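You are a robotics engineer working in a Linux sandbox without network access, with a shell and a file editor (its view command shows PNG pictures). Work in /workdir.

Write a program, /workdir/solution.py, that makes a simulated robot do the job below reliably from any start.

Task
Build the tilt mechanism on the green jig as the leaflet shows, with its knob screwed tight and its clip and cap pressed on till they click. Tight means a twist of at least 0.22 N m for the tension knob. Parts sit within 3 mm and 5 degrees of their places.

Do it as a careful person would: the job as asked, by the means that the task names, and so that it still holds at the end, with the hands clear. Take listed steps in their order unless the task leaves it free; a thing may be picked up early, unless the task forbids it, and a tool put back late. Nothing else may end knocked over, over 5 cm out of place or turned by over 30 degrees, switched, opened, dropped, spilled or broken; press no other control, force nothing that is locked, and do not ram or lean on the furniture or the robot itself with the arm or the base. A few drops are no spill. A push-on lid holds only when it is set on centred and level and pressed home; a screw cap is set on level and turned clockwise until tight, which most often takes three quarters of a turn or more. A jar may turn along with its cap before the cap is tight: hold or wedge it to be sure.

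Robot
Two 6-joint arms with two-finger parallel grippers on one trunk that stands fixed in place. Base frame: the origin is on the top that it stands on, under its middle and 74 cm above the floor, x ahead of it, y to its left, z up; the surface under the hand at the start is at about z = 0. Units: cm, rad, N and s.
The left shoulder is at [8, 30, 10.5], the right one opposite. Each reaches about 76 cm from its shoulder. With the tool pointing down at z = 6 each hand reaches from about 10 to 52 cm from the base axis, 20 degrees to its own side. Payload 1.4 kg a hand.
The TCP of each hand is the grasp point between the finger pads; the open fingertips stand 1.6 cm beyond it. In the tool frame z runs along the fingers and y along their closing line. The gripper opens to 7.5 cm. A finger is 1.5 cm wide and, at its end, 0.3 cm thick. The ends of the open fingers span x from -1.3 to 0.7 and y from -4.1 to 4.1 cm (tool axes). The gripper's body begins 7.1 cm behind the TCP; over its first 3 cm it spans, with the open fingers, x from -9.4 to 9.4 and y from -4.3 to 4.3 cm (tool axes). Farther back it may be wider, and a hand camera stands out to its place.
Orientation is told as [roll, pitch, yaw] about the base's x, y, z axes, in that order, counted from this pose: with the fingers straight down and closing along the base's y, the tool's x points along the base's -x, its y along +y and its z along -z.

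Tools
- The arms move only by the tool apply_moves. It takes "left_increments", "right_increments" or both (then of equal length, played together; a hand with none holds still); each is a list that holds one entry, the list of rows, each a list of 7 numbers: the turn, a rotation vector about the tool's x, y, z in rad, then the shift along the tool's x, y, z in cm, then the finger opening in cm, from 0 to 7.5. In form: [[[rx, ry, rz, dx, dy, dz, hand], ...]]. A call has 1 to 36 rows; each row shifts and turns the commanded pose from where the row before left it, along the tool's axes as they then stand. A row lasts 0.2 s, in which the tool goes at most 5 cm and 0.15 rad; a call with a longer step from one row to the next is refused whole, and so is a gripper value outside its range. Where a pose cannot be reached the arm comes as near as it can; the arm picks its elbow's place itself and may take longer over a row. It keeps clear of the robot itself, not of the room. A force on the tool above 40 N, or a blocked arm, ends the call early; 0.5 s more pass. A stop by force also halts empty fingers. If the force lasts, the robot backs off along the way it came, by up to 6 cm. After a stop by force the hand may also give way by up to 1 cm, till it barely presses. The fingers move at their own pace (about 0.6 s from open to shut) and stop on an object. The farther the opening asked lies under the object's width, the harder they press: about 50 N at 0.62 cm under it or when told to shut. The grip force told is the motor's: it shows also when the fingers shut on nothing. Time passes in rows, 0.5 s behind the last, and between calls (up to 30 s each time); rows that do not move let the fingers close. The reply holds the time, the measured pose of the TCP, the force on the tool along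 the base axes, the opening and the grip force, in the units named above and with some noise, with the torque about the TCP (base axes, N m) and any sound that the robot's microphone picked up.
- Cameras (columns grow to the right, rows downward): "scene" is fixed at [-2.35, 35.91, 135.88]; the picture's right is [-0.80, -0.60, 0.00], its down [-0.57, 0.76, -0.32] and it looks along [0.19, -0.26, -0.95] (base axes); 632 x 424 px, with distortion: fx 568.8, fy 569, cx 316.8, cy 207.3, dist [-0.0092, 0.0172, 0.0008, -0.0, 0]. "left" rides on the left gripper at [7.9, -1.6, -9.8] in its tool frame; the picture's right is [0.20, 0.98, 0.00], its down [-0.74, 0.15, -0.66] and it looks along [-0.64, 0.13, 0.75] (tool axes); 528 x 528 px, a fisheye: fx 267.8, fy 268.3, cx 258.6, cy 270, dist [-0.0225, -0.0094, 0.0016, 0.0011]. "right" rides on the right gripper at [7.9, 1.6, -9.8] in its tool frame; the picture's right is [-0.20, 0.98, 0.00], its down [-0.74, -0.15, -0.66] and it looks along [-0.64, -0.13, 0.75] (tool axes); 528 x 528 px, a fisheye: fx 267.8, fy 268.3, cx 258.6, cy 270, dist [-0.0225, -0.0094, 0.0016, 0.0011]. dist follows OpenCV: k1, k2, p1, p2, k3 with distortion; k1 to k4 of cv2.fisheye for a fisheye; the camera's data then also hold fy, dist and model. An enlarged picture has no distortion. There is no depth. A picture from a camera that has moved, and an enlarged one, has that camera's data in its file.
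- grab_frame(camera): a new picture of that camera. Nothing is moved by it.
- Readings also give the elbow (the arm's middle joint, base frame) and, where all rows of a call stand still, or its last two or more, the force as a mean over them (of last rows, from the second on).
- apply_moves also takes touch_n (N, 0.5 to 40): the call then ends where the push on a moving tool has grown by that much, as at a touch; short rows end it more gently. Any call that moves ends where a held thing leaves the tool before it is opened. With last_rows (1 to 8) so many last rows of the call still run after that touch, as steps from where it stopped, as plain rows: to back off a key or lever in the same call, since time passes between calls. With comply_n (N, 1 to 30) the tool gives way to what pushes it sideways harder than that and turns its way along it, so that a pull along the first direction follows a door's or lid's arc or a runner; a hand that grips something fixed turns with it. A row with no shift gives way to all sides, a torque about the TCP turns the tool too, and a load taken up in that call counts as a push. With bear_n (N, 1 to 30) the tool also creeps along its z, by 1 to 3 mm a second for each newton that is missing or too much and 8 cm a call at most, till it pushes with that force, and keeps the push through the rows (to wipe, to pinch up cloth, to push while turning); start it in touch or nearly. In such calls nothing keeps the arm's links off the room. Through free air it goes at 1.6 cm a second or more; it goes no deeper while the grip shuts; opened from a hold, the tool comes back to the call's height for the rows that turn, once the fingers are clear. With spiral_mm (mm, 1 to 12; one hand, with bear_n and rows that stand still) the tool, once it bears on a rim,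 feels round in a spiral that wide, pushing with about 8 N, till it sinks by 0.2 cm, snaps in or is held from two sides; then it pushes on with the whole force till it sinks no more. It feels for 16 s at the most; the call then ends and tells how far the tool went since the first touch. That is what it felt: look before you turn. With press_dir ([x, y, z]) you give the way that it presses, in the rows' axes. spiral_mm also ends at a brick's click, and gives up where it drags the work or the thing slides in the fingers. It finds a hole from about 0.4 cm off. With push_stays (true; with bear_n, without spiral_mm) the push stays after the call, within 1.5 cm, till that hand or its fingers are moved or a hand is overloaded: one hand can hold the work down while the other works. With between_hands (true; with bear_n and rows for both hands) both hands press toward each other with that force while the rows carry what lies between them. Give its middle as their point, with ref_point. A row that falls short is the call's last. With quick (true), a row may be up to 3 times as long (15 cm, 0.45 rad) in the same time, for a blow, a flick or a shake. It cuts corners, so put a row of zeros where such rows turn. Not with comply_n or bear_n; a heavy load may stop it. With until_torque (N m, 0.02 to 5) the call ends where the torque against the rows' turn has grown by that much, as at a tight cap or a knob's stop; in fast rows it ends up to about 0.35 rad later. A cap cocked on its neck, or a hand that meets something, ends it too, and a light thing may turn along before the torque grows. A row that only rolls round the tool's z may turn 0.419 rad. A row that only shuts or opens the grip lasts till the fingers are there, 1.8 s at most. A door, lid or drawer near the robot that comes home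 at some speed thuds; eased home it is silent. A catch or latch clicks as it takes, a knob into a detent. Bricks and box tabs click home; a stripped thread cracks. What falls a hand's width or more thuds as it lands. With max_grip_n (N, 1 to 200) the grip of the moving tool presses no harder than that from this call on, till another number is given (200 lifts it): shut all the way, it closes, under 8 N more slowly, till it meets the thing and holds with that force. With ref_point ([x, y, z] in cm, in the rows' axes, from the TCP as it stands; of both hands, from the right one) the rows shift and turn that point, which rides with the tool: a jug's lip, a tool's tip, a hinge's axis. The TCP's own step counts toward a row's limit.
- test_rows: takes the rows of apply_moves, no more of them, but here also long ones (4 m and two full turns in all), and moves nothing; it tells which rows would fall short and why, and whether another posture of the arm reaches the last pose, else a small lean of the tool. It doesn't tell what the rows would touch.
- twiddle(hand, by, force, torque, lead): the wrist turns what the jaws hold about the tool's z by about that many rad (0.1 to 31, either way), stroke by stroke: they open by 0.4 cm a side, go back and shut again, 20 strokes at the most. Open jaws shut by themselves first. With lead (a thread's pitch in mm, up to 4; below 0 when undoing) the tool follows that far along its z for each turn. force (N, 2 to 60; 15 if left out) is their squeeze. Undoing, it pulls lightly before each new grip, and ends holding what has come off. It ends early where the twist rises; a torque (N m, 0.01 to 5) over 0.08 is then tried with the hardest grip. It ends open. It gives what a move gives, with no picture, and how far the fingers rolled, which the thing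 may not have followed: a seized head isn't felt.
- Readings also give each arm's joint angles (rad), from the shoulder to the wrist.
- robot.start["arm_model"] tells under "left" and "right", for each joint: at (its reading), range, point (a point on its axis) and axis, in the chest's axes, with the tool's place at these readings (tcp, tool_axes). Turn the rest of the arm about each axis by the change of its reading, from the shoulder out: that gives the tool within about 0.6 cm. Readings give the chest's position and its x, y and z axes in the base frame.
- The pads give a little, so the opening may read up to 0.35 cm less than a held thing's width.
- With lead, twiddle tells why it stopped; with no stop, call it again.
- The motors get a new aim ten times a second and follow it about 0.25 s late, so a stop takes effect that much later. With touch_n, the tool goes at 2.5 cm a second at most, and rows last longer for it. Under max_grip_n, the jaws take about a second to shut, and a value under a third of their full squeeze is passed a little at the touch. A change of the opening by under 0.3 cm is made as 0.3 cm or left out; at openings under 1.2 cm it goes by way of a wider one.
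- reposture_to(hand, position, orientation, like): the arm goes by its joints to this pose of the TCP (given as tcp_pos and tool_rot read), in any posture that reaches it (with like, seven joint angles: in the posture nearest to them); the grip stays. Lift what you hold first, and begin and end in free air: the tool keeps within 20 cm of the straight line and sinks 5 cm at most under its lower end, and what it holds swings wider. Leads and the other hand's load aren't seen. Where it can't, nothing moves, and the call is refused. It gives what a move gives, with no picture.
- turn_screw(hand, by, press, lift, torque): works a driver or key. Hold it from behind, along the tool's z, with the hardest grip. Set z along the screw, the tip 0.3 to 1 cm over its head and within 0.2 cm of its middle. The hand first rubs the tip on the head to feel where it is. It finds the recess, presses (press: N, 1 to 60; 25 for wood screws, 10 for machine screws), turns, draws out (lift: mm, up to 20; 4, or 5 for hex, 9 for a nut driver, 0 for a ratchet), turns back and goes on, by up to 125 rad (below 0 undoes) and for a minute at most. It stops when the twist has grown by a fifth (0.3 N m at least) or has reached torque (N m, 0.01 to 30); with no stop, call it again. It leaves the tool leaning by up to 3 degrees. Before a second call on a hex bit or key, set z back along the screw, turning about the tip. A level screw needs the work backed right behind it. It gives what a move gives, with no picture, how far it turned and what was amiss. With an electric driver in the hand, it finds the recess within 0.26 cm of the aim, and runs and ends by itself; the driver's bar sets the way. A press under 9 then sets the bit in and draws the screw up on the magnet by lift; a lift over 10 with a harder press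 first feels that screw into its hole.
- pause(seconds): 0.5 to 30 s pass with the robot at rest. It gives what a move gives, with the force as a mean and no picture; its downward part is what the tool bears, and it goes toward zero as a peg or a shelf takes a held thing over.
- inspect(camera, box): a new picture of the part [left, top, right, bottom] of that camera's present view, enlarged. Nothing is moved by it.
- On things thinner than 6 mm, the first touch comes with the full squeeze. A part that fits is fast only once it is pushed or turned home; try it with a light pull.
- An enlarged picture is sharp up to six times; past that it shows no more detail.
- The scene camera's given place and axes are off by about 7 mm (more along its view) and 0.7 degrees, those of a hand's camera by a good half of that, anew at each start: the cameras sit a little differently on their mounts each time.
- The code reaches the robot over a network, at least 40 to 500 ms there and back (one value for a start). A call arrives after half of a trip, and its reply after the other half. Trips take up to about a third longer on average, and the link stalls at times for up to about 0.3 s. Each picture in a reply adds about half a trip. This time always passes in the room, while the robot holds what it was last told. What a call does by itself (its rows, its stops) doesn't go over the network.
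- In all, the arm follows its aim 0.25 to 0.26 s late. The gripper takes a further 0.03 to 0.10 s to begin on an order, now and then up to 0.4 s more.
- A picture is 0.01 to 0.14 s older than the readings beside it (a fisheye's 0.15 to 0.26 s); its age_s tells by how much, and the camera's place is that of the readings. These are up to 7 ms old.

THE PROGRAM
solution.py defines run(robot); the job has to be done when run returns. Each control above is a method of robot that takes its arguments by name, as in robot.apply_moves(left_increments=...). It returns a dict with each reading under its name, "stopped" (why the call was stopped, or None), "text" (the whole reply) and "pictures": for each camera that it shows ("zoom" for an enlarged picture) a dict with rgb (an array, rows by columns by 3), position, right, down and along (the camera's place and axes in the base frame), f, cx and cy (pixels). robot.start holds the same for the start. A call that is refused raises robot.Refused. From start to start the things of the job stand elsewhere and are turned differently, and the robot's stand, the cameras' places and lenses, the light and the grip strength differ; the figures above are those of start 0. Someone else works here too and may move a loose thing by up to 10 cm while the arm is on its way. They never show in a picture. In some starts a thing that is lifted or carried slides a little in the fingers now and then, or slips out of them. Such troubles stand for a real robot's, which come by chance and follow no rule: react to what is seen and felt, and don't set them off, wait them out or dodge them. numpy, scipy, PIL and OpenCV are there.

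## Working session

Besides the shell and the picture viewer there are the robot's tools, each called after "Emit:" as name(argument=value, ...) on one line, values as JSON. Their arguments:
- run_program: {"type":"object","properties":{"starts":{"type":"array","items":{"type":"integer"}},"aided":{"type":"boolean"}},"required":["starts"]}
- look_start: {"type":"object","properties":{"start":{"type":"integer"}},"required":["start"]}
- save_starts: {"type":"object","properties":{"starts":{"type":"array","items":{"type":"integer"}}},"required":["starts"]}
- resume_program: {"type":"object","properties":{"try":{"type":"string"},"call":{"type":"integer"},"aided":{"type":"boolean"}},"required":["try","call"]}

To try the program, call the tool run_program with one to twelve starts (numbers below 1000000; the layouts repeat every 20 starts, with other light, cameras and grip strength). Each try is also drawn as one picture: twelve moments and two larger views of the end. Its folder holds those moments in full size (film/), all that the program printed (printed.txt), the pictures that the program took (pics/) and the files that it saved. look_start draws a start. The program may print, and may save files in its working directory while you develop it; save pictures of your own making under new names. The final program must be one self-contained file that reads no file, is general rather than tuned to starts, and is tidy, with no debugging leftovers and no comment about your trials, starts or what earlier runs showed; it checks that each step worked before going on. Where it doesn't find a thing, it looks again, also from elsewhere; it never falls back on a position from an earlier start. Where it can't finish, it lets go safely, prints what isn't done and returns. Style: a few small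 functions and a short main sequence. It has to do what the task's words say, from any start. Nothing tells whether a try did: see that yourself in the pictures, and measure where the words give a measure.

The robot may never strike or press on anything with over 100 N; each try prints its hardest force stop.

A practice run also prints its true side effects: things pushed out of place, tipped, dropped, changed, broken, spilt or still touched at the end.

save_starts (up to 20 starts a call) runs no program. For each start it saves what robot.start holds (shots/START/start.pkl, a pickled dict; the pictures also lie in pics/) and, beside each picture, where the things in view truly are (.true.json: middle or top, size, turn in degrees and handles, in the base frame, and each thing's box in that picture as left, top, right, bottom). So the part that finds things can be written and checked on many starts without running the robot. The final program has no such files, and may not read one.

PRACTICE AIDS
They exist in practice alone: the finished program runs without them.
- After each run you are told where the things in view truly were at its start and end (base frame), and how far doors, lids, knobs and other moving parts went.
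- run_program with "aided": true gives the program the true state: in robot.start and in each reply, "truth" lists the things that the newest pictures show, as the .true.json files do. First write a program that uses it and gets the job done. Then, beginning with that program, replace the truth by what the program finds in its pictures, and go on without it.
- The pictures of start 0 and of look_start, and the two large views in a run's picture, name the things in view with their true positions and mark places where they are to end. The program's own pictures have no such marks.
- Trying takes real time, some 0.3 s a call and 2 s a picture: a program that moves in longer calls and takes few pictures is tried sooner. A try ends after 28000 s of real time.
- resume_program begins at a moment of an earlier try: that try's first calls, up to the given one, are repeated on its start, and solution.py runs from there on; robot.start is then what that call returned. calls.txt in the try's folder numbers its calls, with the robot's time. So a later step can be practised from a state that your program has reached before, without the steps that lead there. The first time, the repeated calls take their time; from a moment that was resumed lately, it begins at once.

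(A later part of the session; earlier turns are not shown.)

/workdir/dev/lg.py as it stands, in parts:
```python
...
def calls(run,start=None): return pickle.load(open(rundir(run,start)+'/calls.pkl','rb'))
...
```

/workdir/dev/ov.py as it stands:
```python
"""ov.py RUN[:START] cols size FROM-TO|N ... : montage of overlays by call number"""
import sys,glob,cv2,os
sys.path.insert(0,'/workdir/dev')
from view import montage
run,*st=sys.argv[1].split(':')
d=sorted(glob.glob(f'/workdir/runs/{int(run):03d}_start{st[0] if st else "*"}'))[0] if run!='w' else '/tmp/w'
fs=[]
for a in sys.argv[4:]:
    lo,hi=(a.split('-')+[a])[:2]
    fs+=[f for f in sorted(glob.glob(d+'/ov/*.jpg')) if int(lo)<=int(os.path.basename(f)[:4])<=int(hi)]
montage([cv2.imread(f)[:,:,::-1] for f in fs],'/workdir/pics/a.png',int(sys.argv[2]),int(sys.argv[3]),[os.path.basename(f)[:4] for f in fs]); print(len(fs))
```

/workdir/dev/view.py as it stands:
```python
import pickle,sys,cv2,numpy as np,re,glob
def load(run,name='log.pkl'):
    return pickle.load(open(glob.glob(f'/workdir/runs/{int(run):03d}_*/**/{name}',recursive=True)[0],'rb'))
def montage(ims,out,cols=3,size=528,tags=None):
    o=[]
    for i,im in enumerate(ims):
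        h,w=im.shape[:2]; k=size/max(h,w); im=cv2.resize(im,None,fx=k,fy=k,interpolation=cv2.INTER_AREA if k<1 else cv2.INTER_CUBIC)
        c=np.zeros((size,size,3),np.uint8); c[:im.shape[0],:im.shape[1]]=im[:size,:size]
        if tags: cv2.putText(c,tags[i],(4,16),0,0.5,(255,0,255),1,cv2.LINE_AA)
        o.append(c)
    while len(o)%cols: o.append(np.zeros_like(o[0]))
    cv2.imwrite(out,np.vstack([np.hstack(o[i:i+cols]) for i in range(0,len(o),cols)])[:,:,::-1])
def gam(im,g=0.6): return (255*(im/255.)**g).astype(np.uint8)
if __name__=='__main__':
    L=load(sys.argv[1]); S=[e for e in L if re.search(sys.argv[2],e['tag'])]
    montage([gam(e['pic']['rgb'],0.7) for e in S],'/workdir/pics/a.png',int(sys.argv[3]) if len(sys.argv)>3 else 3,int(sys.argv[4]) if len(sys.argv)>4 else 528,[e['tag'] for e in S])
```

Emit:
run_program(starts=[163,164,165,166,167,168,169,170,171,176,178,179], aided=true)

```text
start 163: the program ran to its end; ended at 1115 s after 901 calls; force stops 0; side effects: none; picture: runs/031_start163/film.png
truly, at the start (base frame, cm): rubber stop middle [28.4, 2.9, 0.7], turned -34.0 degrees; height lever middle [30.0, 39.6, 0.7], turned 51.0 degrees; rocker housing middle [49.0, 31.4, 2.6], turned 63.0 degrees; pivot pin middle [36.7, -9.7, 2.6], turned -111.0 degrees; spring cup middle [17.9, -9.7, 0.6], turned -97.0 degrees; tension spring middle [52.4, -10.0, 2.0], turned 134.0 degrees; thrust disc middle [30.1, -22.6, 0.5], turned -167.0 degrees; pin clip middle [35.2, -14.3, 3.8], turned -111.0 degrees; tension knob middle [20.6, 6.1, 1.5], turned 1.0 degrees; knob cap middle [30.7, 24.0, 0.9], turned 63.0 degrees; pin rest middle [36.0, -12.0, 1.4], turned -111.0 degrees; mounting plate middle [41.4, 8.0, 6.6], turned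 -90.0 degrees; stock box middle [68.9, -38.0, 5.0], turned -92.0 degrees; tilt mechanism leaflet middle [66.8, 8.0, 13.3], turned -90.0 degrees; stock box middle [69.9, 55.0, 4.5], turned -87.0 degrees
truly, at the end (base frame, cm): height lever middle [35.9, 12.0, 2.0], turned -90.0 degrees; rocker housing middle [41.4, 8.2, 5.4], turned -90.0 degrees; pivot pin middle [41.5, 7.5, 3.9], turned -90.0 degrees; spring cup middle [41.4, 1.8, 6.0], turned -36.0 degrees; tension spring middle [41.5, 1.8, 7.7], turned 149.0 degrees; thrust disc middle [41.4, 1.9, 10.1], turned -136.0 degrees; pin clip middle [45.3, 7.5, 4.1], turned -88.0 degrees; tension knob middle [41.4, 1.8, 12.1], turned -31.0 degrees; knob cap middle [41.4, 1.8, 13.7], turned 18.0 degrees
Trying again: the height lever is no longer under the hand.

start 164: the program ran to its end; ended at 1013 s after 850 calls; force stops 0; side effects: none; picture: runs/031_start164/film.png
truly, at the start (base frame, cm): rubber stop middle [51.5, 12.7, 0.7], turned 0.0 degrees; height lever middle [30.2, 36.5, 0.7], turned -77.0 degrees; rocker housing middle [32.1, 19.7, 2.6], turned 32.0 degrees; pivot pin middle [41.3, -22.5, 2.6], turned -103.0 degrees; spring cup middle [26.7, -32.5, 0.6], turned 111.0 degrees; tension spring middle [42.5, -44.1, 2.0], turned -52.0 degrees; thrust disc middle [52.7, -26.6, 0.5], turned -162.0 degrees; pin clip middle [40.3, -27.3, 3.8], turned -103.0 degrees; tension knob middle [25.0, -6.0, 1.5], turned -87.0 degrees; knob cap middle [47.2, 17.5, 0.9], turned -38.0 degrees; pin rest middle [40.8, -24.9, 1.4], turned -103.0 degrees; mounting plate middle [41.4, -2.0, 6.6], turned -90.0 degrees; stock box middle [69.9, 45.0, 4.5], turned -87.0 degrees; stock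 box middle [68.9, -48.0, 5.0], turned -92.0 degrees; tilt mechanism leaflet middle [66.8, -2.0, 13.3], turned -90.0 degrees
truly, at the end (base frame, cm): height lever middle [36.0, 1.9, 2.0], turned -90.0 degrees; rocker housing middle [41.5, -1.9, 5.4], turned -90.0 degrees; pivot pin middle [41.5, -2.5, 3.9], turned -90.0 degrees; spring cup middle [41.5, -8.3, 6.0], turned -173.0 degrees; tension spring middle [41.5, -8.4, 7.7], turned -8.0 degrees; thrust disc middle [41.5, -8.3, 10.1], turned -148.0 degrees; pin clip middle [45.3, -2.6, 4.1], turned -87.0 degrees; tension knob middle [41.5, -8.3, 12.1], turned -116.0 degrees; knob cap middle [41.5, -8.3, 13.7], turned -83.0 degrees

start 165: the program ran to its end; ended at 1289 s after 1000 calls; force stops 1, the hardest at 40 N; side effects: none; picture: runs/031_start165/film.png
truly, at the start (base frame, cm): rubber stop middle [29.2, 19.1, 0.7], turned -41.0 degrees; height lever middle [41.5, 44.1, 0.7], turned -74.0 degrees; rocker housing middle [21.9, 26.5, 2.6], turned 86.0 degrees; pivot pin middle [39.4, -3.9, 2.6], turned -91.0 degrees; spring cup middle [48.3, -10.1, 0.6], turned 8.0 degrees; tension spring middle [27.7, -8.0, 2.0], turned -85.0 degrees; thrust disc middle [28.2, -30.7, 0.5], turned 8.0 degrees; pin clip middle [39.4, -8.7, 3.8], turned -91.0 degrees; tension knob middle [21.9, -2.1, 1.5], turned 91.0 degrees; knob cap middle [43.1, 32.3, 0.9], turned -33.0 degrees; mounting plate middle [41.4, 13.0, 6.6], turned -90.0 degrees; tilt mechanism leaflet middle [63.6, 26.1, 13.3], turned -86.0 degrees; pin rest middle [39.5, -6.3, 1.4], turned -91.0 degrees; stock box middle [68.9, -33.0, 5.0], turned -92.0 degrees; stock box middle [69.9, 60.0, 4.5], turned -87.0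 degrees
truly, at the end (base frame, cm): height lever middle [36.1, 17.0, 2.0], turned -90.0 degrees; rocker housing middle [41.4, 13.1, 5.4], turned -90.0 degrees; pivot pin middle [41.4, 12.5, 3.9], turned -90.0 degrees; spring cup middle [41.4, 6.8, 6.0], turned 37.0 degrees; tension spring middle [41.3, 6.8, 7.7], turned -68.0 degrees; thrust disc middle [41.4, 6.9, 10.1], turned 82.0 degrees; pin clip middle [45.2, 12.5, 4.1], turned -93.0 degrees; tension knob middle [41.4, 6.8, 12.1], turned 61.0 degrees; knob cap middle [41.4, 6.8, 13.7], turned -32.0 degrees
Trying again: the left arm is held up on its way.
Trying again: the rocker housing is no longer under the hand.
Trying again: the rocker housing isn't between the fingers.
Trying again: the rocker housing is no longer under the hand.
Trying again: the rocker housing is no longer under the hand.

start 166: the program ran to its end; ended at 1086 s after 875 calls; force stops 0; side effects: none; picture: runs/031_start166/film.png
truly, at the start (base frame, cm): rubber stop middle [22.2, 9.6, 0.7], turned 127.0 degrees; height lever middle [52.6, 48.8, 0.7], turned -148.0 degrees; rocker housing middle [44.7, 32.3, 2.6], turned 164.0 degrees; pivot pin middle [34.5, -10.1, 2.6], turned -76.0 degrees; spring cup middle [15.0, -2.2, 0.6], turned -149.0 degrees; tension spring middle [43.0, -23.4, 2.0], turned 15.0 degrees; thrust disc middle [24.8, -31.0, 0.5], turned -169.0 degrees; pin clip middle [35.8, -14.8, 3.8], turned -76.0 degrees; tension knob middle [42.2, -33.3, 1.5], turned 119.0 degrees; knob cap middle [23.5, 24.5, 0.9], turned -125.0 degrees; pin rest middle [35.2, -12.4, 1.4], turned -76.0 degrees; mounting plate middle [41.4, 8.0, 6.6], turned -90.0 degrees; stock box middle [68.9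, -38.0, 5.0], turned -92.0 degrees; tilt mechanism leaflet middle [66.2, 5.8, 13.3], turned -91.0 degrees; stock box middle [69.9, 55.0, 4.5], turned -87.0 degrees
truly, at the end (base frame, cm): height lever middle [35.8, 11.9, 2.0], turned -90.0 degrees; rocker housing middle [41.3, 8.1, 5.4], turned -90.0 degrees; pivot pin middle [41.5, 7.4, 3.9], turned -90.0 degrees; spring cup middle [41.4, 1.8, 6.0], turned -119.0 degrees; tension spring middle [41.5, 1.7, 7.7], turned 45.0 degrees; thrust disc middle [41.4, 1.8, 10.1], turned -79.0 degrees; pin clip middle [45.2, 7.4, 4.1], turned -89.0 degrees; tension knob middle [41.3, 1.8, 12.1], turned 150.0 degrees; knob cap middle [41.3, 1.8, 13.7], turned -153.0 degrees

start 167: the program ran to its end; ended at 1031 s after 792 calls; force stops 0; side effects: none; picture: runs/031_start167/film.png
truly, at the start (base frame, cm): rubber stop middle [24.9, 17.1, 0.7], turned 97.0 degrees; height lever middle [32.2, 27.4, 0.7], turned 171.0 degrees; rocker housing middle [43.5, 25.8, 2.6], turned -107.0 degrees; pivot pin middle [39.6, -19.9, 2.6], turned -77.0 degrees; spring cup middle [23.6, -28.8, 0.6], turned 15.0 degrees; tension spring middle [50.0, -19.8, 2.0], turned -150.0 degrees; thrust disc middle [32.4, -38.0, 0.5], turned 1.0 degrees; pin clip middle [40.8, -24.6, 3.8], turned -77.0 degrees; tension knob middle [23.1, 1.1, 1.5], turned 161.0 degrees; knob cap middle [16.5, 28.2, 0.9], turned 89.0 degrees; pin rest middle [40.3, -22.3, 1.4], turned -77.0 degrees; mounting plate middle [41.4, -2.0, 6.6], turned -90.0 degrees; stock box middle [69.9, 45.0, 4.5], turned -87.0 degrees; stock box middle [68.9, -48.0, 5.0], turned -92.0 degrees; tilt mechanism leaflet middle [66.8, -2.0, 13.3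], turned -90.0 degrees
truly, at the end (base frame, cm): height lever middle [36.0, 1.9, 2.0], turned -90.0 degrees; rocker housing middle [41.4, -1.9, 5.4], turned -90.0 degrees; pivot pin middle [41.4, -2.6, 3.9], turned -90.0 degrees; spring cup middle [41.4, -8.2, 6.0], turned 89.0 degrees; tension spring middle [41.3, -8.2, 7.7], turned -136.0 degrees; thrust disc middle [41.3, -8.2, 10.1], turned 44.0 degrees; pin clip middle [45.2, -2.6, 4.1], turned -89.0 degrees; tension knob middle [41.4, -8.2, 12.1], turned 152.0 degrees; knob cap middle [41.4, -8.2, 13.7], turned 13.0 degrees
Trying again: the hand doesn't get down to the knob cap.

start 168: the program ran to its end; ended at 981 s after 825 calls; force stops 0; side effects: none; picture: runs/031_start168/film.png
truly, at the start (base frame, cm): rubber stop middle [31.5, 45.5, 0.7], turned 108.0 degrees; height lever middle [48.4, 39.8, 0.7], turned 151.0 degrees; rocker housing middle [20.9, 11.5, 2.6], turned 123.0 degrees; pivot pin middle [27.9, -3.6, 2.6], turned -84.0 degrees; spring cup middle [15.3, -11.7, 0.6], turned 29.0 degrees; tension spring middle [46.8, -13.2, 2.0], turned 16.0 degrees; thrust disc middle [24.0, -17.8, 0.5], turned -147.0 degrees; pin clip middle [28.6, -8.4, 3.8], turned -84.0 degrees; tension knob middle [39.1, -13.7, 1.5], turned -106.0 degrees; knob cap middle [53.2, 23.9, 0.9], turned 95.0 degrees; mounting plate middle [41.4, 13.0, 6.6], turned -90.0 degrees; pin rest middle [28.3, -6.0, 1.4], turned -84.0 degrees; stock box middle [68.9, -33.0, 5.0], turned -92.0 degrees; tilt mechanism leaflet middle [66.8, 13.0, 13.3], turned -90.0 degrees; stock box middle [69.9, 60.0, 4.5], turned -87.0 degrees
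truly, at the end (base frame, cm): height lever middle [36.0, 17.0, 2.0], turned -90.0 degrees; rocker housing middle [41.4, 13.1, 5.4], turned -90.0 degrees; pivot pin middle [41.4, 12.5, 3.9], turned -90.0 degrees; spring cup middle [41.4, 6.8, 6.0], turned 73.0 degrees; tension spring middle [41.4, 6.9, 7.7], turned 45.0 degrees; thrust disc middle [41.3, 6.8, 10.1], turned -103.0 degrees; pin clip middle [45.2, 12.5, 4.1], turned -93.0 degrees; tension knob middle [41.4, 6.8, 12.1], turned -126.0 degrees; knob cap middle [41.4, 6.8, 13.7], turned 81.0 degrees

start 169: the program ran to its end; ended at 1067 s after 915 calls; force stops 0; side effects: none; picture: runs/031_start169/film.png
truly, at the start (base frame, cm): rubber stop middle [36.2, -2.4, 0.7], turned -17.0 degrees; height lever middle [40.5, 52.8, 0.7], turned 143.0 degrees; rocker housing middle [40.1, 31.4, 2.6], turned -5.0 degrees; pivot pin middle [27.1, -2.1, 2.6], turned -118.0 degrees; spring cup middle [20.5, 16.6, 0.6], turned 121.0 degrees; tension spring middle [27.4, -23.9, 2.0], turned 164.0 degrees; thrust disc middle [41.9, -14.5, 0.5], turned 124.0 degrees; pin clip middle [25.0, -6.4, 3.8], turned -118.0 degrees; tension knob middle [50.9, -19.7, 1.5], turned 88.0 degrees; knob cap middle [18.4, 35.2, 0.9], turned 106.0 degrees; mounting plate middle [41.4, 13.0, 6.6], turned -90.0 degrees; tilt mechanism leaflet middle [65.0, 18.3, 13.3], turned -92.0 degrees; stock box middle [68.9, -33.0, 5.0], turned -92.0 degrees; pin rest middle [26.1, -4.3, 1.4], turned -118.0 degrees; stock box middle [69.9, 60.0, 4.5], turned -87.0 degrees
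truly, at the end (base frame, cm): height lever middle [36.1, 17.0, 2.0], turned -90.0 degrees; rocker housing middle [41.4, 13.1, 5.4], turned -90.0 degrees; pivot pin middle [41.4, 12.5, 3.9], turned -90.0 degrees; spring cup middle [41.4, 6.8, 6.0], turned 90.0 degrees; tension spring middle [41.4, 6.9, 7.7], turned -166.0 degrees; thrust disc middle [41.4, 6.8, 10.1], turned 154.0 degrees; pin clip middle [45.2, 12.5, 4.1], turned -90.0 degrees; tension knob middle [41.4, 6.8, 12.1], turned 109.0 degrees; knob cap middle [41.4, 6.8, 13.7], turned -44.0 degrees

start 170: the program ran to its end; ended at 2238 s after 1243 calls; force stops 0; side effects: none; picture: runs/031_start170/film.png
truly, at the start (base frame, cm): rubber stop middle [22.7, 30.0, 0.7], turned -92.0 degrees; height lever middle [49.1, 53.2, 0.7], turned 77.0 degrees; rocker housing middle [50.3, 40.9, 2.6], turned 8.0 degrees; pivot pin middle [44.5, -15.7, 2.6], turned -112.0 degrees; spring cup middle [34.3, -33.9, 0.6], turned -102.0 degrees; tension spring middle [21.7, -13.2, 2.0], turned 133.0 degrees; thrust disc middle [22.8, 8.6, 0.5], turned -171.0 degrees; pin clip middle [42.8, -20.3, 3.8], turned -112.0 degrees; tension knob middle [59.3, -19.4, 1.5], turned 76.0 degrees; knob cap middle [24.8, 15.6, 0.9], turned -63.0 degrees; pin rest middle [43.7, -18.1, 1.4], turned -112.0 degrees; mounting plate middle [41.4, 8.0, 6.6], turned -90.0 degrees; stock box middle [68.9, -38.0, 5.0], turned -92.0 degrees; tilt mechanism leaflet middle [65.7, 11.1, 13.3], turned -91.0 degrees; stock box middle [69.9, 55.0, 4.5], turned -87.0 degrees
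truly, at the end (base frame, cm): height lever middle [36.0, 12.0, 2.0], turned -90.0 degrees; rocker housing middle [41.3, 8.1, 5.4], turned -90.0 degrees; pivot pin middle [41.5, 7.4, 3.9], turned -90.0 degrees; spring cup middle [41.3, 1.8, 6.0], turned -42.0 degrees; tension spring middle [41.3, 1.9, 7.7], turned 163.0 degrees; thrust disc middle [41.3, 1.8, 10.1], turned -157.0 degrees; pin clip middle [45.2, 7.5, 4.1], turned -89.0 degrees; tension knob middle [41.4, 1.8, 12.1], turned 110.0 degrees; knob cap middle [41.4, 1.8, 13.7], turned -93.0 degrees
Trying again: the height lever is no longer under the hand.
Trying again: the rocker housing has slipped out of the fingers.
Trying again: the rocker housing lies where no hand gets at it.

start 171: the program ran to its end; ended at 942 s after 788 calls; force stops 0; side effects: none; picture: runs/031_start171/film.png
truly, at the start (base frame, cm): rubber stop middle [24.0, 16.2, 0.7], turned 6.0 degrees; height lever middle [33.6, 43.0, 0.7], turned -83.0 degrees; rocker housing middle [42.9, 33.2, 2.6], turned 3.0 degrees; pivot pin middle [26.7, -10.5, 2.6], turned -67.0 degrees; spring cup middle [44.4, -10.5, 0.6], turned -93.0 degrees; tension spring middle [53.3, -8.3, 2.0], turned -44.0 degrees; thrust disc middle [51.8, -24.4, 0.5], turned 41.0 degrees; pin clip middle [28.7, -14.9, 3.8], turned -67.0 degrees; tension knob middle [12.6, -14.8, 1.5], turned 31.0 degrees; knob cap middle [19.4, 30.6, 0.9], turned -54.0 degrees; pin rest middle [27.8, -12.7, 1.4], turned -67.0 degrees; mounting plate middle [41.4, 8.0, 6.6], turned -90.0 degrees; stock box middle [68.9, -38.0, 5.0], turned -92.0 degrees; tilt mechanism leaflet middle [66.8, 8.0, 13.3], turned -90.0 degrees; stock box middle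 [69.9, 55.0, 4.5], turned -87.0 degrees
truly, at the end (base frame, cm): height lever middle [36.1, 12.0, 2.0], turned -90.0 degrees; rocker housing middle [41.4, 8.1, 5.4], turned -90.0 degrees; pivot pin middle [41.4, 7.5, 3.9], turned -90.0 degrees; spring cup middle [41.4, 1.8, 6.0], turned -92.0 degrees; tension spring middle [41.3, 1.7, 7.7], turned -14.0 degrees; thrust disc middle [41.4, 1.8, 10.1], turned 86.0 degrees; pin clip middle [45.3, 7.4, 4.1], turned -89.0 degrees; tension knob middle [41.4, 1.8, 12.1], turned 104.0 degrees; knob cap middle [41.4, 1.8, 13.7], turned 172.0 degrees
Trying again: the height lever isn't between the fingers.

start 176: the program ran to its end; ended at 1393 s after 984 calls; force stops 0; side effects: none; picture: runs/031_start176/film.png
truly, at the start (base frame, cm): rubber stop middle [34.7, -8.0, 0.7], turned 47.0 degrees; height lever middle [47.8, 52.5, 0.7], turned 146.0 degrees; rocker housing middle [20.5, 47.2, 2.6], turned -158.0 degrees; pivot pin middle [44.2, -5.1, 2.6], turned -106.0 degrees; spring cup middle [29.8, -24.4, 0.6], turned -141.0 degrees; tension spring middle [19.6, -4.1, 2.0], turned -80.0 degrees; thrust disc middle [26.8, -10.7, 0.5], turned 19.0 degrees; pin clip middle [43.0, -9.8, 3.8], turned -106.0 degrees; tension knob middle [49.2, -23.3, 1.5], turned -81.0 degrees; knob cap middle [23.2, 25.9, 0.9], turned 32.0 degrees; mounting plate middle [41.4, 13.0, 6.6], turned -90.0 degrees; tilt mechanism leaflet middle [64.1, 20.6, 13.3], turned -85.0 degrees; pin rest middle [43.7, -7.5, 1.4], turned -106.0 degrees; stock box middle [68.9, -33.0, 5.0], turned -92.0 degrees; stock box middle [69.9, 60.0, 4.5], turned -87.0 degrees
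truly, at the end (base frame, cm): height lever middle [35.9, 16.9, 2.0], turned -90.0 degrees; rocker housing middle [41.3, 13.0, 5.4], turned -90.0 degrees; pivot pin middle [41.4, 12.5, 3.9], turned -90.0 degrees; spring cup middle [41.3, 6.8, 6.0], turned -79.0 degrees; tension spring middle [41.3, 6.8, 7.7], turned -49.0 degrees; thrust disc middle [41.3, 6.8, 10.1], turned 64.0 degrees; pin clip middle [45.2, 12.4, 4.1], turned -91.0 degrees; tension knob middle [41.3, 6.7, 12.1], turned -76.0 degrees; knob cap middle [41.3, 6.7, 13.7], turned -27.0 degrees
Trying again: the height lever has slipped out of the fingers.
Trying again: the rocker housing has slipped out of the fingers.

start 178: the program ran to its end; ended at 1253 s after 885 calls; force stops 0; side effects: none; picture: runs/031_start178/film.png
truly, at the start (base frame, cm): rubber stop middle [22.6, 0.0, 0.7], turned -137.0 degrees; height lever middle [48.6, 32.3, 0.7], turned 87.0 degrees; rocker housing middle [40.3, 42.0, 2.6], turned 158.0 degrees; pivot pin middle [42.9, -20.4, 2.6], turned -113.0 degrees; spring cup middle [24.1, -15.9, 0.6], turned -103.0 degrees; tension spring middle [66.0, -23.6, 2.0], turned -166.0 degrees; thrust disc middle [47.0, -33.8, 0.5], turned 15.0 degrees; pin clip middle [41.1, -24.9, 3.8], turned -113.0 degrees; tension knob middle [15.9, -40.0, 1.5], turned 10.0 degrees; knob cap middle [43.3, 15.5, 0.9], turned 27.0 degrees; pin rest middle [42.1, -22.7, 1.4], turned -113.0 degrees; mounting plate middle [41.4, -2.0, 6.6], turned -90.0 degrees; stock box middle [69.9, 45.0, 4.5], turned -87.0 degrees; stock box middle [68.9, -48.0, 5.0], turned -92.0 degrees; tilt mechanism leaflet middle [64.2, 2.0, 13.3], turned -95.0 degrees
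truly, at the end (base frame, cm): height lever middle [36.0, 2.1, 2.0], turned -90.0 degrees; rocker housing middle [41.5, -1.9, 5.4], turned -90.0 degrees; pivot pin middle [41.4, -2.5, 3.9], turned -90.0 degrees; spring cup middle [41.4, -8.2, 6.0], turned -73.0 degrees; tension spring middle [41.5, -8.2, 7.7], turned -137.0 degrees; thrust disc middle [41.4, -8.1, 10.1], turned 59.0 degrees; pin clip middle [45.2, -2.5, 4.1], turned -89.0 degrees; tension knob middle [41.4, -8.2, 12.1], turned 98.0 degrees; knob cap middle [41.4, -8.2, 13.7], turned -4.0 degrees

start 179: the program ran to its end; ended at 968 s after 826 calls; force stops 0; side effects: none; picture: runs/031_start179/film.png
truly, at the start (base frame, cm): rubber stop middle [28.5, 40.1, 0.7], turned 52.0 degrees; height lever middle [32.1, 51.0, 0.7], turned -137.0 degrees; rocker housing middle [17.1, -0.8, 2.6], turned -166.0 degrees; pivot pin middle [40.6, -14.3, 2.6], turned -88.0 degrees; spring cup middle [51.5, -27.3, 0.6], turned 42.0 degrees; tension spring middle [31.4, -30.1, 2.0], turned 85.0 degrees; thrust disc middle [9.2, -15.6, 0.5], turned 42.0 degrees; pin clip middle [40.9, -19.2, 3.8], turned -88.0 degrees; tension knob middle [28.5, -36.9, 1.5], turned 21.0 degrees; knob cap middle [2.0, 10.7, 0.9], turned 146.0 degrees; pin rest middle [40.8, -16.8, 1.4], turned -88.0 degrees; tilt mechanism leaflet middle [59.8, 14.2, 13.3], turned -92.0 degrees; stock box middle [63.9, -43.0, 5.0], turned -92.0 degrees; mounting plate middle [36.4, 3.0, 6.6], turned -90.0 degrees; stock box middle [64.9, 50.0, 4.5], turned -87.0 degrees
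truly, at the end (base frame, cm): height lever middle [31.0, 6.9, 2.0], turned -90.0 degrees; rocker housing middle [36.5, 3.0, 5.4], turned -90.0 degrees; pivot pin middle [36.5, 2.4, 3.9], turned -90.0 degrees; spring cup middle [36.5, -3.3, 6.0], turned 118.0 degrees; tension spring middle [36.6, -3.3, 7.7], turned 115.0 degrees; thrust disc middle [36.5, -3.2, 10.1], turned 58.0 degrees; pin clip middle [40.3, 2.4, 4.1], turned -88.0 degrees; tension knob middle [36.5, -3.3, 12.1], turned 9.0 degrees; knob cap middle [36.5, -3.3, 13.7], turned 177.0 degrees
```

```bash
cd /workdir/runs; F='TROUBLE\|plan \|DROP\|>>\| fallen\|hover\| grip \|FED\|CONFIRM\|THUMB\|NO PLAN\|HUNCH\|SITS\|PECK\|sight\|TABOO\|CHECKP'; sed -n '/CHECKPOINT rocker housing$/,/CHECKPOINT rocker housing held/p' 031_start165/notes.txt | grep "$F" | cut -c1-210; echo; sed -n '/CHECKPOINT knob cap$/,/CHECKPOINT knob cap held/p' 031_start167/notes.txt | grep "$F" | cut -c1-210
```

```text
 216 CHECKPOINT rocker housing
 221 plan rocker housing 3.70 left 3.73 -2.42 0.05 [-22.00 0.00 0.00] [0.00 0.00 0.00] goal tilt 0.00 False
 226 hover [0.04 0.08 0.18 -0.22 -0.06 -0.16]
 229 sight rocker housing 0.73 280.36 [-0.27 0.05 -0.15 -0.02 -0.06 -0.17] -0.30
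 232 sight rocker housing 0.72 268.35 [-0.27 -0.16 0.02 0.00 -0.01 -0.01] -0.31
 234 grip 3.63 57.20 [-0.50 1.00 4.30] [7.24 -7.13 5.01]
 238    >> apply_moves left hand out of reach, approached as far as the arm can: row 14 (row 14: the arm would meet the robot's body; short by 0.1 cm and 0.052 rad)
 239    >> apply_moves left hand out of reach, approached as far as the arm can: row 5 (row 5: the arm would meet the robot's body; short by 0.3 cm and 0.07 rad)
 239 TROUBLE the left arm is held up on its way
 252 plan rocker housing 4.60 left 3.73 -2.42 0.05 [-22.00 -4.00 0.00] [0.00 0.00 0.00] goal tilt 0.00 False
 256 fallen rocker housing left 0.92 361.71 0 est-true [-0.29 -0.18 -0.11] tilt 0 est tilt 0.31
 256 hover [0.57 0.41 0.56 0.05 -0.17 0.20]
 262 sight rocker housing 0.72 277.61 [-0.29 -0.01 0.01 0.00 0.04 -0.19] -0.30
 272 sight rocker housing 0.62 236.50 [0.05 0.48 1.19 1.03 -0.11 -0.04] -0.34
 272 TROUBLE the rocker housing is no longer under the hand
 275 plan rocker housing 4.44 left 3.73 -2.67 0.05 [-22.00 -4.00 0.00] [0.00 0.00 0.00] goal tilt 0.00 False
 279 fallen rocker housing left 0.94 359.00 0 est-true [-0.24 -0.17 -0.16] tilt 0 est tilt 0.52
 279 hover [0.13 0.18 1.05 1.23 1.12 -0.04]
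 285 sight rocker housing 0.91 343.18 [-0.12 -0.16 0.01 0.05 0.16 0.06] -0.10
 295 sight rocker housing 0.30 112.24 [0.02 0.05 0.07 0.87 0.12 -0.19] -0.29
 305 grip 0.00 43.60 [-0.90 -1.40 -0.40] [4.72 -8.89 5.21]
 305 TROUBLE the rocker housing isn't between the fingers
 312 fallen rocker housing scene 0.77 329.53 0 est-true [-0.06 0.01 0.02] tilt 0 est tilt 0.13
 314 plan rocker housing 4.86 left 3.73 -2.55 0.25 [-22.00 0.00 0.00] [0.00 0.00 0.00] goal tilt 0.00 False
 319 fallen rocker housing left 0.98 279.00 0 est-true [-0.17 -0.06 -0.16] tilt 0 est tilt 0.14
 319 hover [-0.01 0.24 -0.14 -0.10 -0.07 -0.18]
 326 sight rocker housing 0.95 360.51 [0.11 0.20 0.36 -0.09 0.16 0.10] -0.06
 336 sight rocker housing 0.35 134.10 [0.09 0.00 -1.34 0.97 -0.01 -0.25] -0.31
 336 TROUBLE the rocker housing is no longer under the hand
 339 plan rocker housing 4.85 left 3.73 -2.55 0.25 [-22.00 0.00 0.00] [0.00 0.00 0.00] goal tilt 0.00 False
 343 fallen rocker housing left 0.99 275.00 0 est-true [-0.12 -0.11 -0.16] tilt 0 est tilt 0.24
 343 hover [0.01 0.10 1.03 1.14 0.64 0.00]
 349 sight rocker housing 0.95 361.44 [0.14 0.18 0.20 -0.06 0.14 0.08] -0.08
 359 sight rocker housing 0.70 268.53 [0.03 -0.60 0.47 1.00 0.11 -0.19] -0.27
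 359 TROUBLE the rocker housing is no longer under the hand
 362 plan rocker housing 4.64 left 3.73 -2.53 0.25 [-22.00 -4.00 0.00] [0.00 0.00 0.00] goal tilt 0.00 False
 366 fallen rocker housing left 0.98 274.00 0 est-true [-0.16 -0.06 -0.16] tilt 0 est tilt 0.20
 366 hover [-0.02 -0.04 0.41 1.12 0.44 -0.00]
 372 sight rocker housing 0.96 363.98 [0.09 0.15 0.18 -0.04 0.14 0.09] -0.08
 375    >> apply_moves stopped in row 1 (left hand): the force on the tool passed its limit at 40 N (the readings are from after the stop); the commanded pose is now the measured one
 377 sight rocker housing 0.53 195.86 [0.17 0.06 0.00 0.40 0.39 0.02] -0.06
 382 grip 3.74 57.10 [-1.70 2.00 0.00] [4.09 -8.76 6.25]
 393 plan rocker housing 0.46 left 3.73 -0.00 0.35 [-0.08 -6.15 2.80] [0.00 0.00 0.00] goal tilt 0.00 True
 399 hover [-0.02 -0.01 -13.97 -2.34 0.30 0.05]
 401 plan rocker housing 0.41 left 3.73 -0.24 0.35 [-0.08 -6.15 2.80] [0.00 0.00 0.00] goal tilt 0.00 True
 405 hover [0.11 0.02 0.13 -0.04 -0.06 0.01]
 409 sight rocker housing 0.90 335.65 [0.05 0.01 -0.15 -0.05 -0.00 0.01] 0.07
 416 sight rocker housing 0.92 340.26 [-0.00 0.00 0.10 0.01 0.00 -0.02] 0.06
 418 grip 3.77 56.70 [-1.50 -0.80 -0.10] [1.29 -10.13 4.47]
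 421 CHECKPOINT rocker housing held

 723 CHECKPOINT knob cap
 728 plan knob cap 2.46 right 3.20 1.57 0.55 [0.00 -6.20 12.80] [0.00 0.00 0.00] goal tilt 0.00 True
 733 hover [0.32 0.15 -0.00 -0.01 0.40 0.38]
 738 sight knob cap 0.95 122.29 [0.19 0.07 -0.00 0.05 -0.01 -0.06] 0.28
 739    >> apply_moves right hand out of reach, approached as far as the arm can: row 2 (row 2: the arm would meet the other arm; short by 0.7 cm and 0.0 rad)
 741 sight knob cap 0.87 114.88 [0.14 0.01 -0.00 -0.22 0.06 -0.02] 0.27
 742    >> apply_moves right hand out of reach, approached as far as the arm can: row 1 (row 1: the arm would meet the other arm; short by 0.9 cm and 0.017 rad)
 742 TROUBLE the hand doesn't get down to the knob cap
 745 plan knob cap 3.23 right 3.20 1.31 0.55 [0.00 -6.20 12.80] [0.00 0.00 0.00] goal tilt 0.00 True
 749 fallen knob cap right 0.89 116.96 0 est-true [-0.12 0.33 0.41] tilt 0 est tilt 0.33
 749 hover [0.10 -0.10 -0.00 -0.09 0.08 0.03]
 754 sight knob cap 0.95 123.11 [0.16 0.01 -0.00 0.24 -0.13 -0.03] 0.34
 760 sight knob cap 0.91 118.11 [0.09 0.07 0.00 -0.02 0.06 -0.08] 0.26
 762 grip 3.02 52.00 [0.10 2.60 1.80] [0.70 0.00 2.58]
 765 CHECKPOINT knob cap held
```

```bash
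cd /workdir/runs; F='TROUBLE\|plan \|DROP\|>>\| fallen\|hover\| grip \|FED\|CONFIRM\|THUMB\|NO PLAN\|HUNCH\|SITS\|PECK\|sight\|TABOO\|CHECKP'; sed -n '/CHECKPOINT rocker housing$/,/CHECKPOINT pivot pin$/p' 031_start170/notes.txt | grep "$F" | cut -c1-170 | awk '!/fallen/ || $6>0.4' | head -120
```

```text
 477 CHECKPOINT rocker housing
 482 plan rocker housing 1.85 left 3.73 1.71 0.35 [-0.08 -6.15 2.80] [0.00 0.00 0.00] goal tilt 0.00 True
 486 hover [0.37 0.36 -0.32 -0.48 0.26 -0.43]
 489 sight rocker housing 0.84 316.57 [0.31 0.26 0.29 -0.03 0.20 -0.02] -0.40
 493 sight rocker housing 0.85 315.31 [0.20 0.19 -0.08 0.03 -0.14 -0.09] -0.48
 495 grip 3.77 57.70 [-1.60 -0.30 -0.20] [1.35 -10.14 4.46]
 498 CHECKPOINT rocker housing held
 499    >> apply_moves stopped in row 21 (left hand): the held thing left the tool; the commanded pose is now the measured one
 499 TROUBLE the rocker housing has slipped out of the fingers
 504 fallen rocker housing scene 0.55 189.41 2 est-true [2.77 -3.04 -4.59] tilt 36 est tilt 19.45
 506 plan rocker housing 3.73 left 3.73 -2.37 0.15 [-14.00 20.00 0.00] [0.00 0.00 0.00] goal tilt 0.00 False
 511 fallen rocker housing left 0.76 231.28 2 est-true [2.09 -3.32 -4.15] tilt 35 est tilt 89.94
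 511 hover [-4.39 -70.50 -11.53 1.54 -0.99 3.17]
 513 plan rocker housing 6.46 left 3.73 -0.20 0.55 [-14.00 20.00 0.00] [0.00 0.00 0.00] goal tilt 0.00 False
 517 fallen rocker housing left 0.81 187.86 2 est-true [1.76 -3.97 2.07] tilt 0 est tilt 92.80
 517 hover [-9.06 9.12 -99.87 1.26 -9.46 0.47]
 519 plan rocker housing 6.20 left 3.73 1.01 0.55 [-10.00 20.00 0.00] [0.00 0.00 0.00] goal tilt 0.00 False
 523 fallen rocker housing left 0.61 214.60 2 est-true [2.03 -1.35 1.90] tilt 0 est tilt 76.09
 523 hover [142.70 98.27 14.01 -7.29 13.46 0.84]
 525 plan rocker housing 31.18 left 3.73 -0.02 1.85 [-15.74 -9.39 2.80] [0.00 0.00 0.00] goal tilt 1.57 False
 529 fallen rocker housing left 0.83 183.75 2 est-true [1.34 -0.24 0.16] tilt 0 est tilt 123.19
 529 hover [169.54 0.45 -28.91 -0.45 -11.30 -0.53]
 531 plan rocker housing 18.59 left 3.73 -0.03 2.25 [4.26 21.39 2.80] [0.00 0.00 0.00] goal tilt 1.57 False
 535 fallen rocker housing left 0.81 289.70 2 est-true [-0.29 0.12 -0.20] tilt 0 est tilt 0.66
 535 hover [-3.39 -123.80 0.63 0.63 0.28 -4.46]
 535 TROUBLE the rocker housing lies where no hand gets at it
 536    >> apply_moves left hand out of reach, approached as far as the arm can: row 3 (row 3: joint 4 at its end (1 is at the shoulder); short by 1.0 cm and 0.0 rad)
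 538 plan rocker housing 4.51 left 3.73 0.76 0.35 [-14.00 20.00 0.00] [0.00 0.00 0.00] goal tilt 0.00 False
 542 fallen rocker housing left 0.84 303.50 2 est-true [-0.20 0.07 -0.08] tilt 0 est tilt 1.10
 542 hover [0.37 -0.35 -0.16 0.09 -0.03 0.08]
 546 sight rocker housing 0.88 305.00 [-0.15 0.67 -0.07 0.00 0.06 -0.17] 2.49
 551 sight rocker housing 0.84 282.90 [0.31 0.36 0.36 0.04 0.04 -0.07] 2.42
 553 grip 3.65 58.70 [-0.50 0.40 0.90] [7.92 -7.19 1.98]
 565 plan rocker housing 1.58 left 3.73 -1.57 0.35 [-0.08 -6.15 2.80] [0.00 0.00 0.00] goal tilt 0.00 True
 569 hover [0.21 -0.17 0.21 -0.10 0.14 -0.16]
 573 sight rocker housing 0.71 265.80 [0.13 -0.03 -0.25 0.03 -0.10 -0.03] -0.19
 578 sight rocker housing 0.74 275.86 [-0.08 0.01 0.04 0.02 0.00 -0.00] -0.19
 580 grip 3.77 58.40 [-0.50 -0.10 0.00] [1.27 -10.14 4.47]
 583 CHECKPOINT rocker housing held
 584 PECK rocker housing [0.00 0.00 0.00]
 632 FED rocker housing 0.07 False [-0.48 0.04 0.07 -0.02 0.02 0.07] TRUE [-0.10 0.10 5.40] yaw -90.0 tilt 0
 637 sight rocker housing 0.91 302.88 [-0.06 -0.08 0.47 0.05 0.08 0.05] 2.58
 637 CONFIRM rocker housing 0.91 [-0.06 -0.08 0.47 0.05 0.08 0.05] TRUE [-0.10 0.10 5.40] yaw -90.0 tilt 0
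 637 CHECKPOINT pivot pin
```

```bash
cd /workdir/runs; cat > ../dev/calls.py <<'E'
import pickle,sys,numpy as np
s,log=pickle.load(open(f'/workdir/runs/{sys.argv[1]}/calls.pkl','rb')); arm=sys.argv[2]
for rg in sys.argv[3:]:
    a,b=map(int,rg.split('-'))
    for i in range(a-1,b):
        n,k,r=log[i]
        print(i+1,n,[(len(v[0]),v[0][-1]) for kk,v in k.items() if 'incr' in kk],*[r.get(arm+x) for x in('_tcp_pos','_tool_rot','_ft_force','_grip_width')],r.get('time'))
    print()
E
python3 ../dev/calls.py 031_start165 left 237-241 257-272 320-336; cd ../dev; python3 ov.py 031:165 4 420 256-295
```

```text
237 inspect [] None None None None None
238 apply_moves [(32, [0.0, 0.0, -0.0, 0.0, -0.0, 0.0, 0.0])] [20.5, 25.83, 6.51] [0.089, -0.059, -1.141] [7.2, 2.6, 0.1] 3.66 276.1
239 apply_moves [(25, [-0.0, -0.0, 0.0, -0.0, -0.0, -0.0, 0.0])] [19.37, 26.13, 11.92] [0.284, -0.37, -1.077] [3.2, 3.0, -3.0] 3.66 278.3
240 apply_moves [(2, [0.007, -0.003, -0.003, -0.16, -0.03, -0.35, 0.0])] [19.45, 26.33, 12.61] [0.287, -0.359, -1.066] [2.4, 3.6, -9.0] 3.66 279.2
241 apply_moves [(17, [0.083, -0.002, -0.001, 0.01, -0.37, 1.13, 0.0])] [18.93, 20.54, 6.6] [0.031, -0.131, -2.289] [-0.6, 1.9, -4.9] 3.66 283.4

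257 apply_moves [(3, [0.004, 0.001, -0.003, 0.08, 0.09, 1.47, 5.73])] [19.36, 20.31, 6.17] [0.03, -0.117, -2.292] [0.3, -0.8, 2.6] 5.74 315.8
258 apply_moves [(1, [0.005, 0.056, 0.027, 1.07, -0.11, -0.06, 5.73])] [19.88, 21.14, 6.09] [0.03, -0.066, -2.309] [0.6, -2.4, 1.2] 5.74 316.6
259 apply_moves [(1, [0.004, 0.028, 0.017, 0.55, -0.01, -0.06, 5.73])] [20.2, 21.49, 6.09] [0.028, -0.037, -2.327] [-1.0, -0.5, 0.8] 5.74 317.4
260 apply_moves [(1, [0.002, 0.012, 0.007, 0.29, -0.0, -0.06, 5.73])] [20.4, 21.72, 6.11] [0.026, -0.023, -2.332] [-1.2, 0.9, 0.6] 5.74 318.2
261 pause [] [20.42, 21.73, 6.1] [0.024, -0.023, -2.332] [-1.2, -0.4, 0.2] 5.74 319.3
262 inspect [] None None None None None
263 apply_moves [(2, [-0.008, -0.05, -0.026, -0.92, 0.03, 1.14, 5.73])] [19.3, 20.24, 4.11] [0.038, -0.111, -2.294] [1.2, -0.8, 6.9] 5.74 320.7
264 apply_moves [(1, [0.007, 0.051, 0.027, 1.2, -0.12, -0.02, 5.73])] [20.04, 20.8, 4.03] [0.047, -0.08, -2.32] [-3.3, -4.0, 9.3] 5.74 321.5
265 apply_moves [(1, [0.011, 0.034, 0.012, 0.69, -0.22, -0.02, 5.73])] [20.34, 21.18, 3.99] [0.049, -0.058, -2.332] [-2.8, -4.0, 10.9] 5.77 322.3
266 apply_moves [(1, [0.012, 0.022, 0.005, 0.43, -0.19, -0.04, 5.73])] [20.57, 21.45, 3.99] [0.043, -0.037, -2.335] [-2.7, -0.1, 9.7] 5.77 323.1
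267 apply_moves [(1, [0.008, 0.01, 0.003, 0.23, -0.17, -0.04, 5.73])] [20.64, 21.57, 4.01] [0.04, -0.033, -2.341] [-2.8, -3.4, 8.3] 5.77 323.9
268 apply_moves [(1, [0.007, 0.008, -0.0, 0.16, -0.15, -0.04, 5.73])] [20.75, 21.83, 4.05] [0.035, -0.016, -2.339] [-2.5, -0.4, 6.5] 5.77 324.7
269 apply_moves [(1, [0.003, -0.001, 0.001, 0.02, -0.09, -0.03, 5.73])] [20.78, 21.9, 4.02] [0.037, -0.016, -2.339] [-1.0, -4.7, 8.3] 5.77 325.5
270 apply_moves [(1, [0.005, -0.001, 0.001, -0.02, -0.07, -0.05, 5.73])] [20.79, 22.04, 4.07] [0.028, -0.012, -2.342] [-2.9, -1.0, 3.5] 5.74 326.3
271 pause [] [20.75, 22.17, 4.08] [0.021, -0.007, -2.342] [-1.8, -0.4, 1.2] 5.74 327.4
272 inspect [] None None None None None

320 apply_moves [(4, [-0.001, -0.0, 0.001, 0.03, -0.02, 1.15, 5.73])] [23.7, 22.38, 5.47] [0.073, 0.093, -2.415] [0.2, -0.8, 2.1] 5.7 435.3
321 apply_moves [(1, [0.007, 0.053, 0.036, 1.07, -0.11, -0.04, 5.73])] [24.32, 22.97, 5.54] [0.061, 0.141, -2.447] [-1.2, -0.7, 1.3] 5.7 436.1
322 apply_moves [(1, [0.003, 0.028, 0.017, 0.6, -0.08, -0.05, 5.73])] [24.69, 23.51, 5.61] [0.057, 0.175, -2.466] [0.7, -3.1, 0.8] 5.7 436.9
323 apply_moves [(1, [0.002, 0.01, 0.006, 0.26, 0.04, -0.09, 5.73])] [24.86, 23.61, 5.64] [0.056, 0.182, -2.473] [-1.7, 0.8, -0.9] 5.7 437.7
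324 apply_moves [(1, [0.003, 0.006, 0.002, 0.16, 0.03, -0.1, 5.73])] [24.99, 23.65, 5.78] [0.056, 0.19, -2.473] [-0.8, 1.4, -1.9] 5.7 438.5
325 pause [] [25.02, 23.68, 5.8] [0.056, 0.19, -2.471] [-1.6, -0.6, -2.0] 5.7 439.6
326 inspect [] None None None None None
327 apply_moves [(2, [-0.006, -0.049, -0.032, -0.97, -0.01, 1.09, 5.73])] [24.2, 22.85, 3.88] [0.072, 0.117, -2.414] [-2.8, 0.2, 14.7] 5.7 441.1
328 apply_moves [(1, [0.008, 0.04, 0.033, 1.0, -0.11, 0.09, 5.73])] [25.04, 23.24, 3.9] [0.079, 0.159, -2.437] [-3.7, -3.9, 14.8] 5.7 442.0
329 apply_moves [(1, [0.013, 0.017, 0.02, 0.5, -0.24, 0.03, 5.73])] [25.4, 23.48, 3.9] [0.073, 0.171, -2.459] [-6.1, -3.3, 11.4] 5.7 442.8
330 apply_moves [(1, [0.012, 0.011, 0.007, 0.26, -0.26, -0.02, 5.73])] [25.59, 23.7, 3.94] [0.068, 0.175, -2.47] [-3.4, -1.0, 9.9] 5.7 443.7
331 apply_moves [(1, [0.011, 0.009, 0.001, 0.11, -0.22, -0.03, 5.73])] [25.65, 23.75, 3.93] [0.063, 0.182, -2.473] [-2.9, -0.7, 9.1] 5.7 444.5
332 apply_moves [(1, [0.008, 0.006, -0.001, 0.07, -0.22, -0.05, 5.73])] [25.64, 23.78, 3.97] [0.059, 0.188, -2.476] [-0.1, -1.8, 7.1] 5.7 445.3
333 apply_moves [(1, [0.006, 0.003, -0.003, 0.06, -0.2, -0.03, 5.73])] [25.58, 23.92, 3.98] [0.059, 0.188, -2.471] [-2.5, -0.2, 5.4] 5.7 446.1
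334 apply_moves [(1, [0.006, 0.003, 0.0, 0.04, -0.12, -0.03, 5.73])] [25.59, 23.95, 3.98] [0.059, 0.188, -2.469] [-1.0, -4.0, 5.6] 5.7 446.9
335 pause [] [25.58, 24.04, 3.99] [0.056, 0.192, -2.467] [0.0, 0.3, 4.8] 5.7 448.0
336 inspect [] None None None None None

6
```

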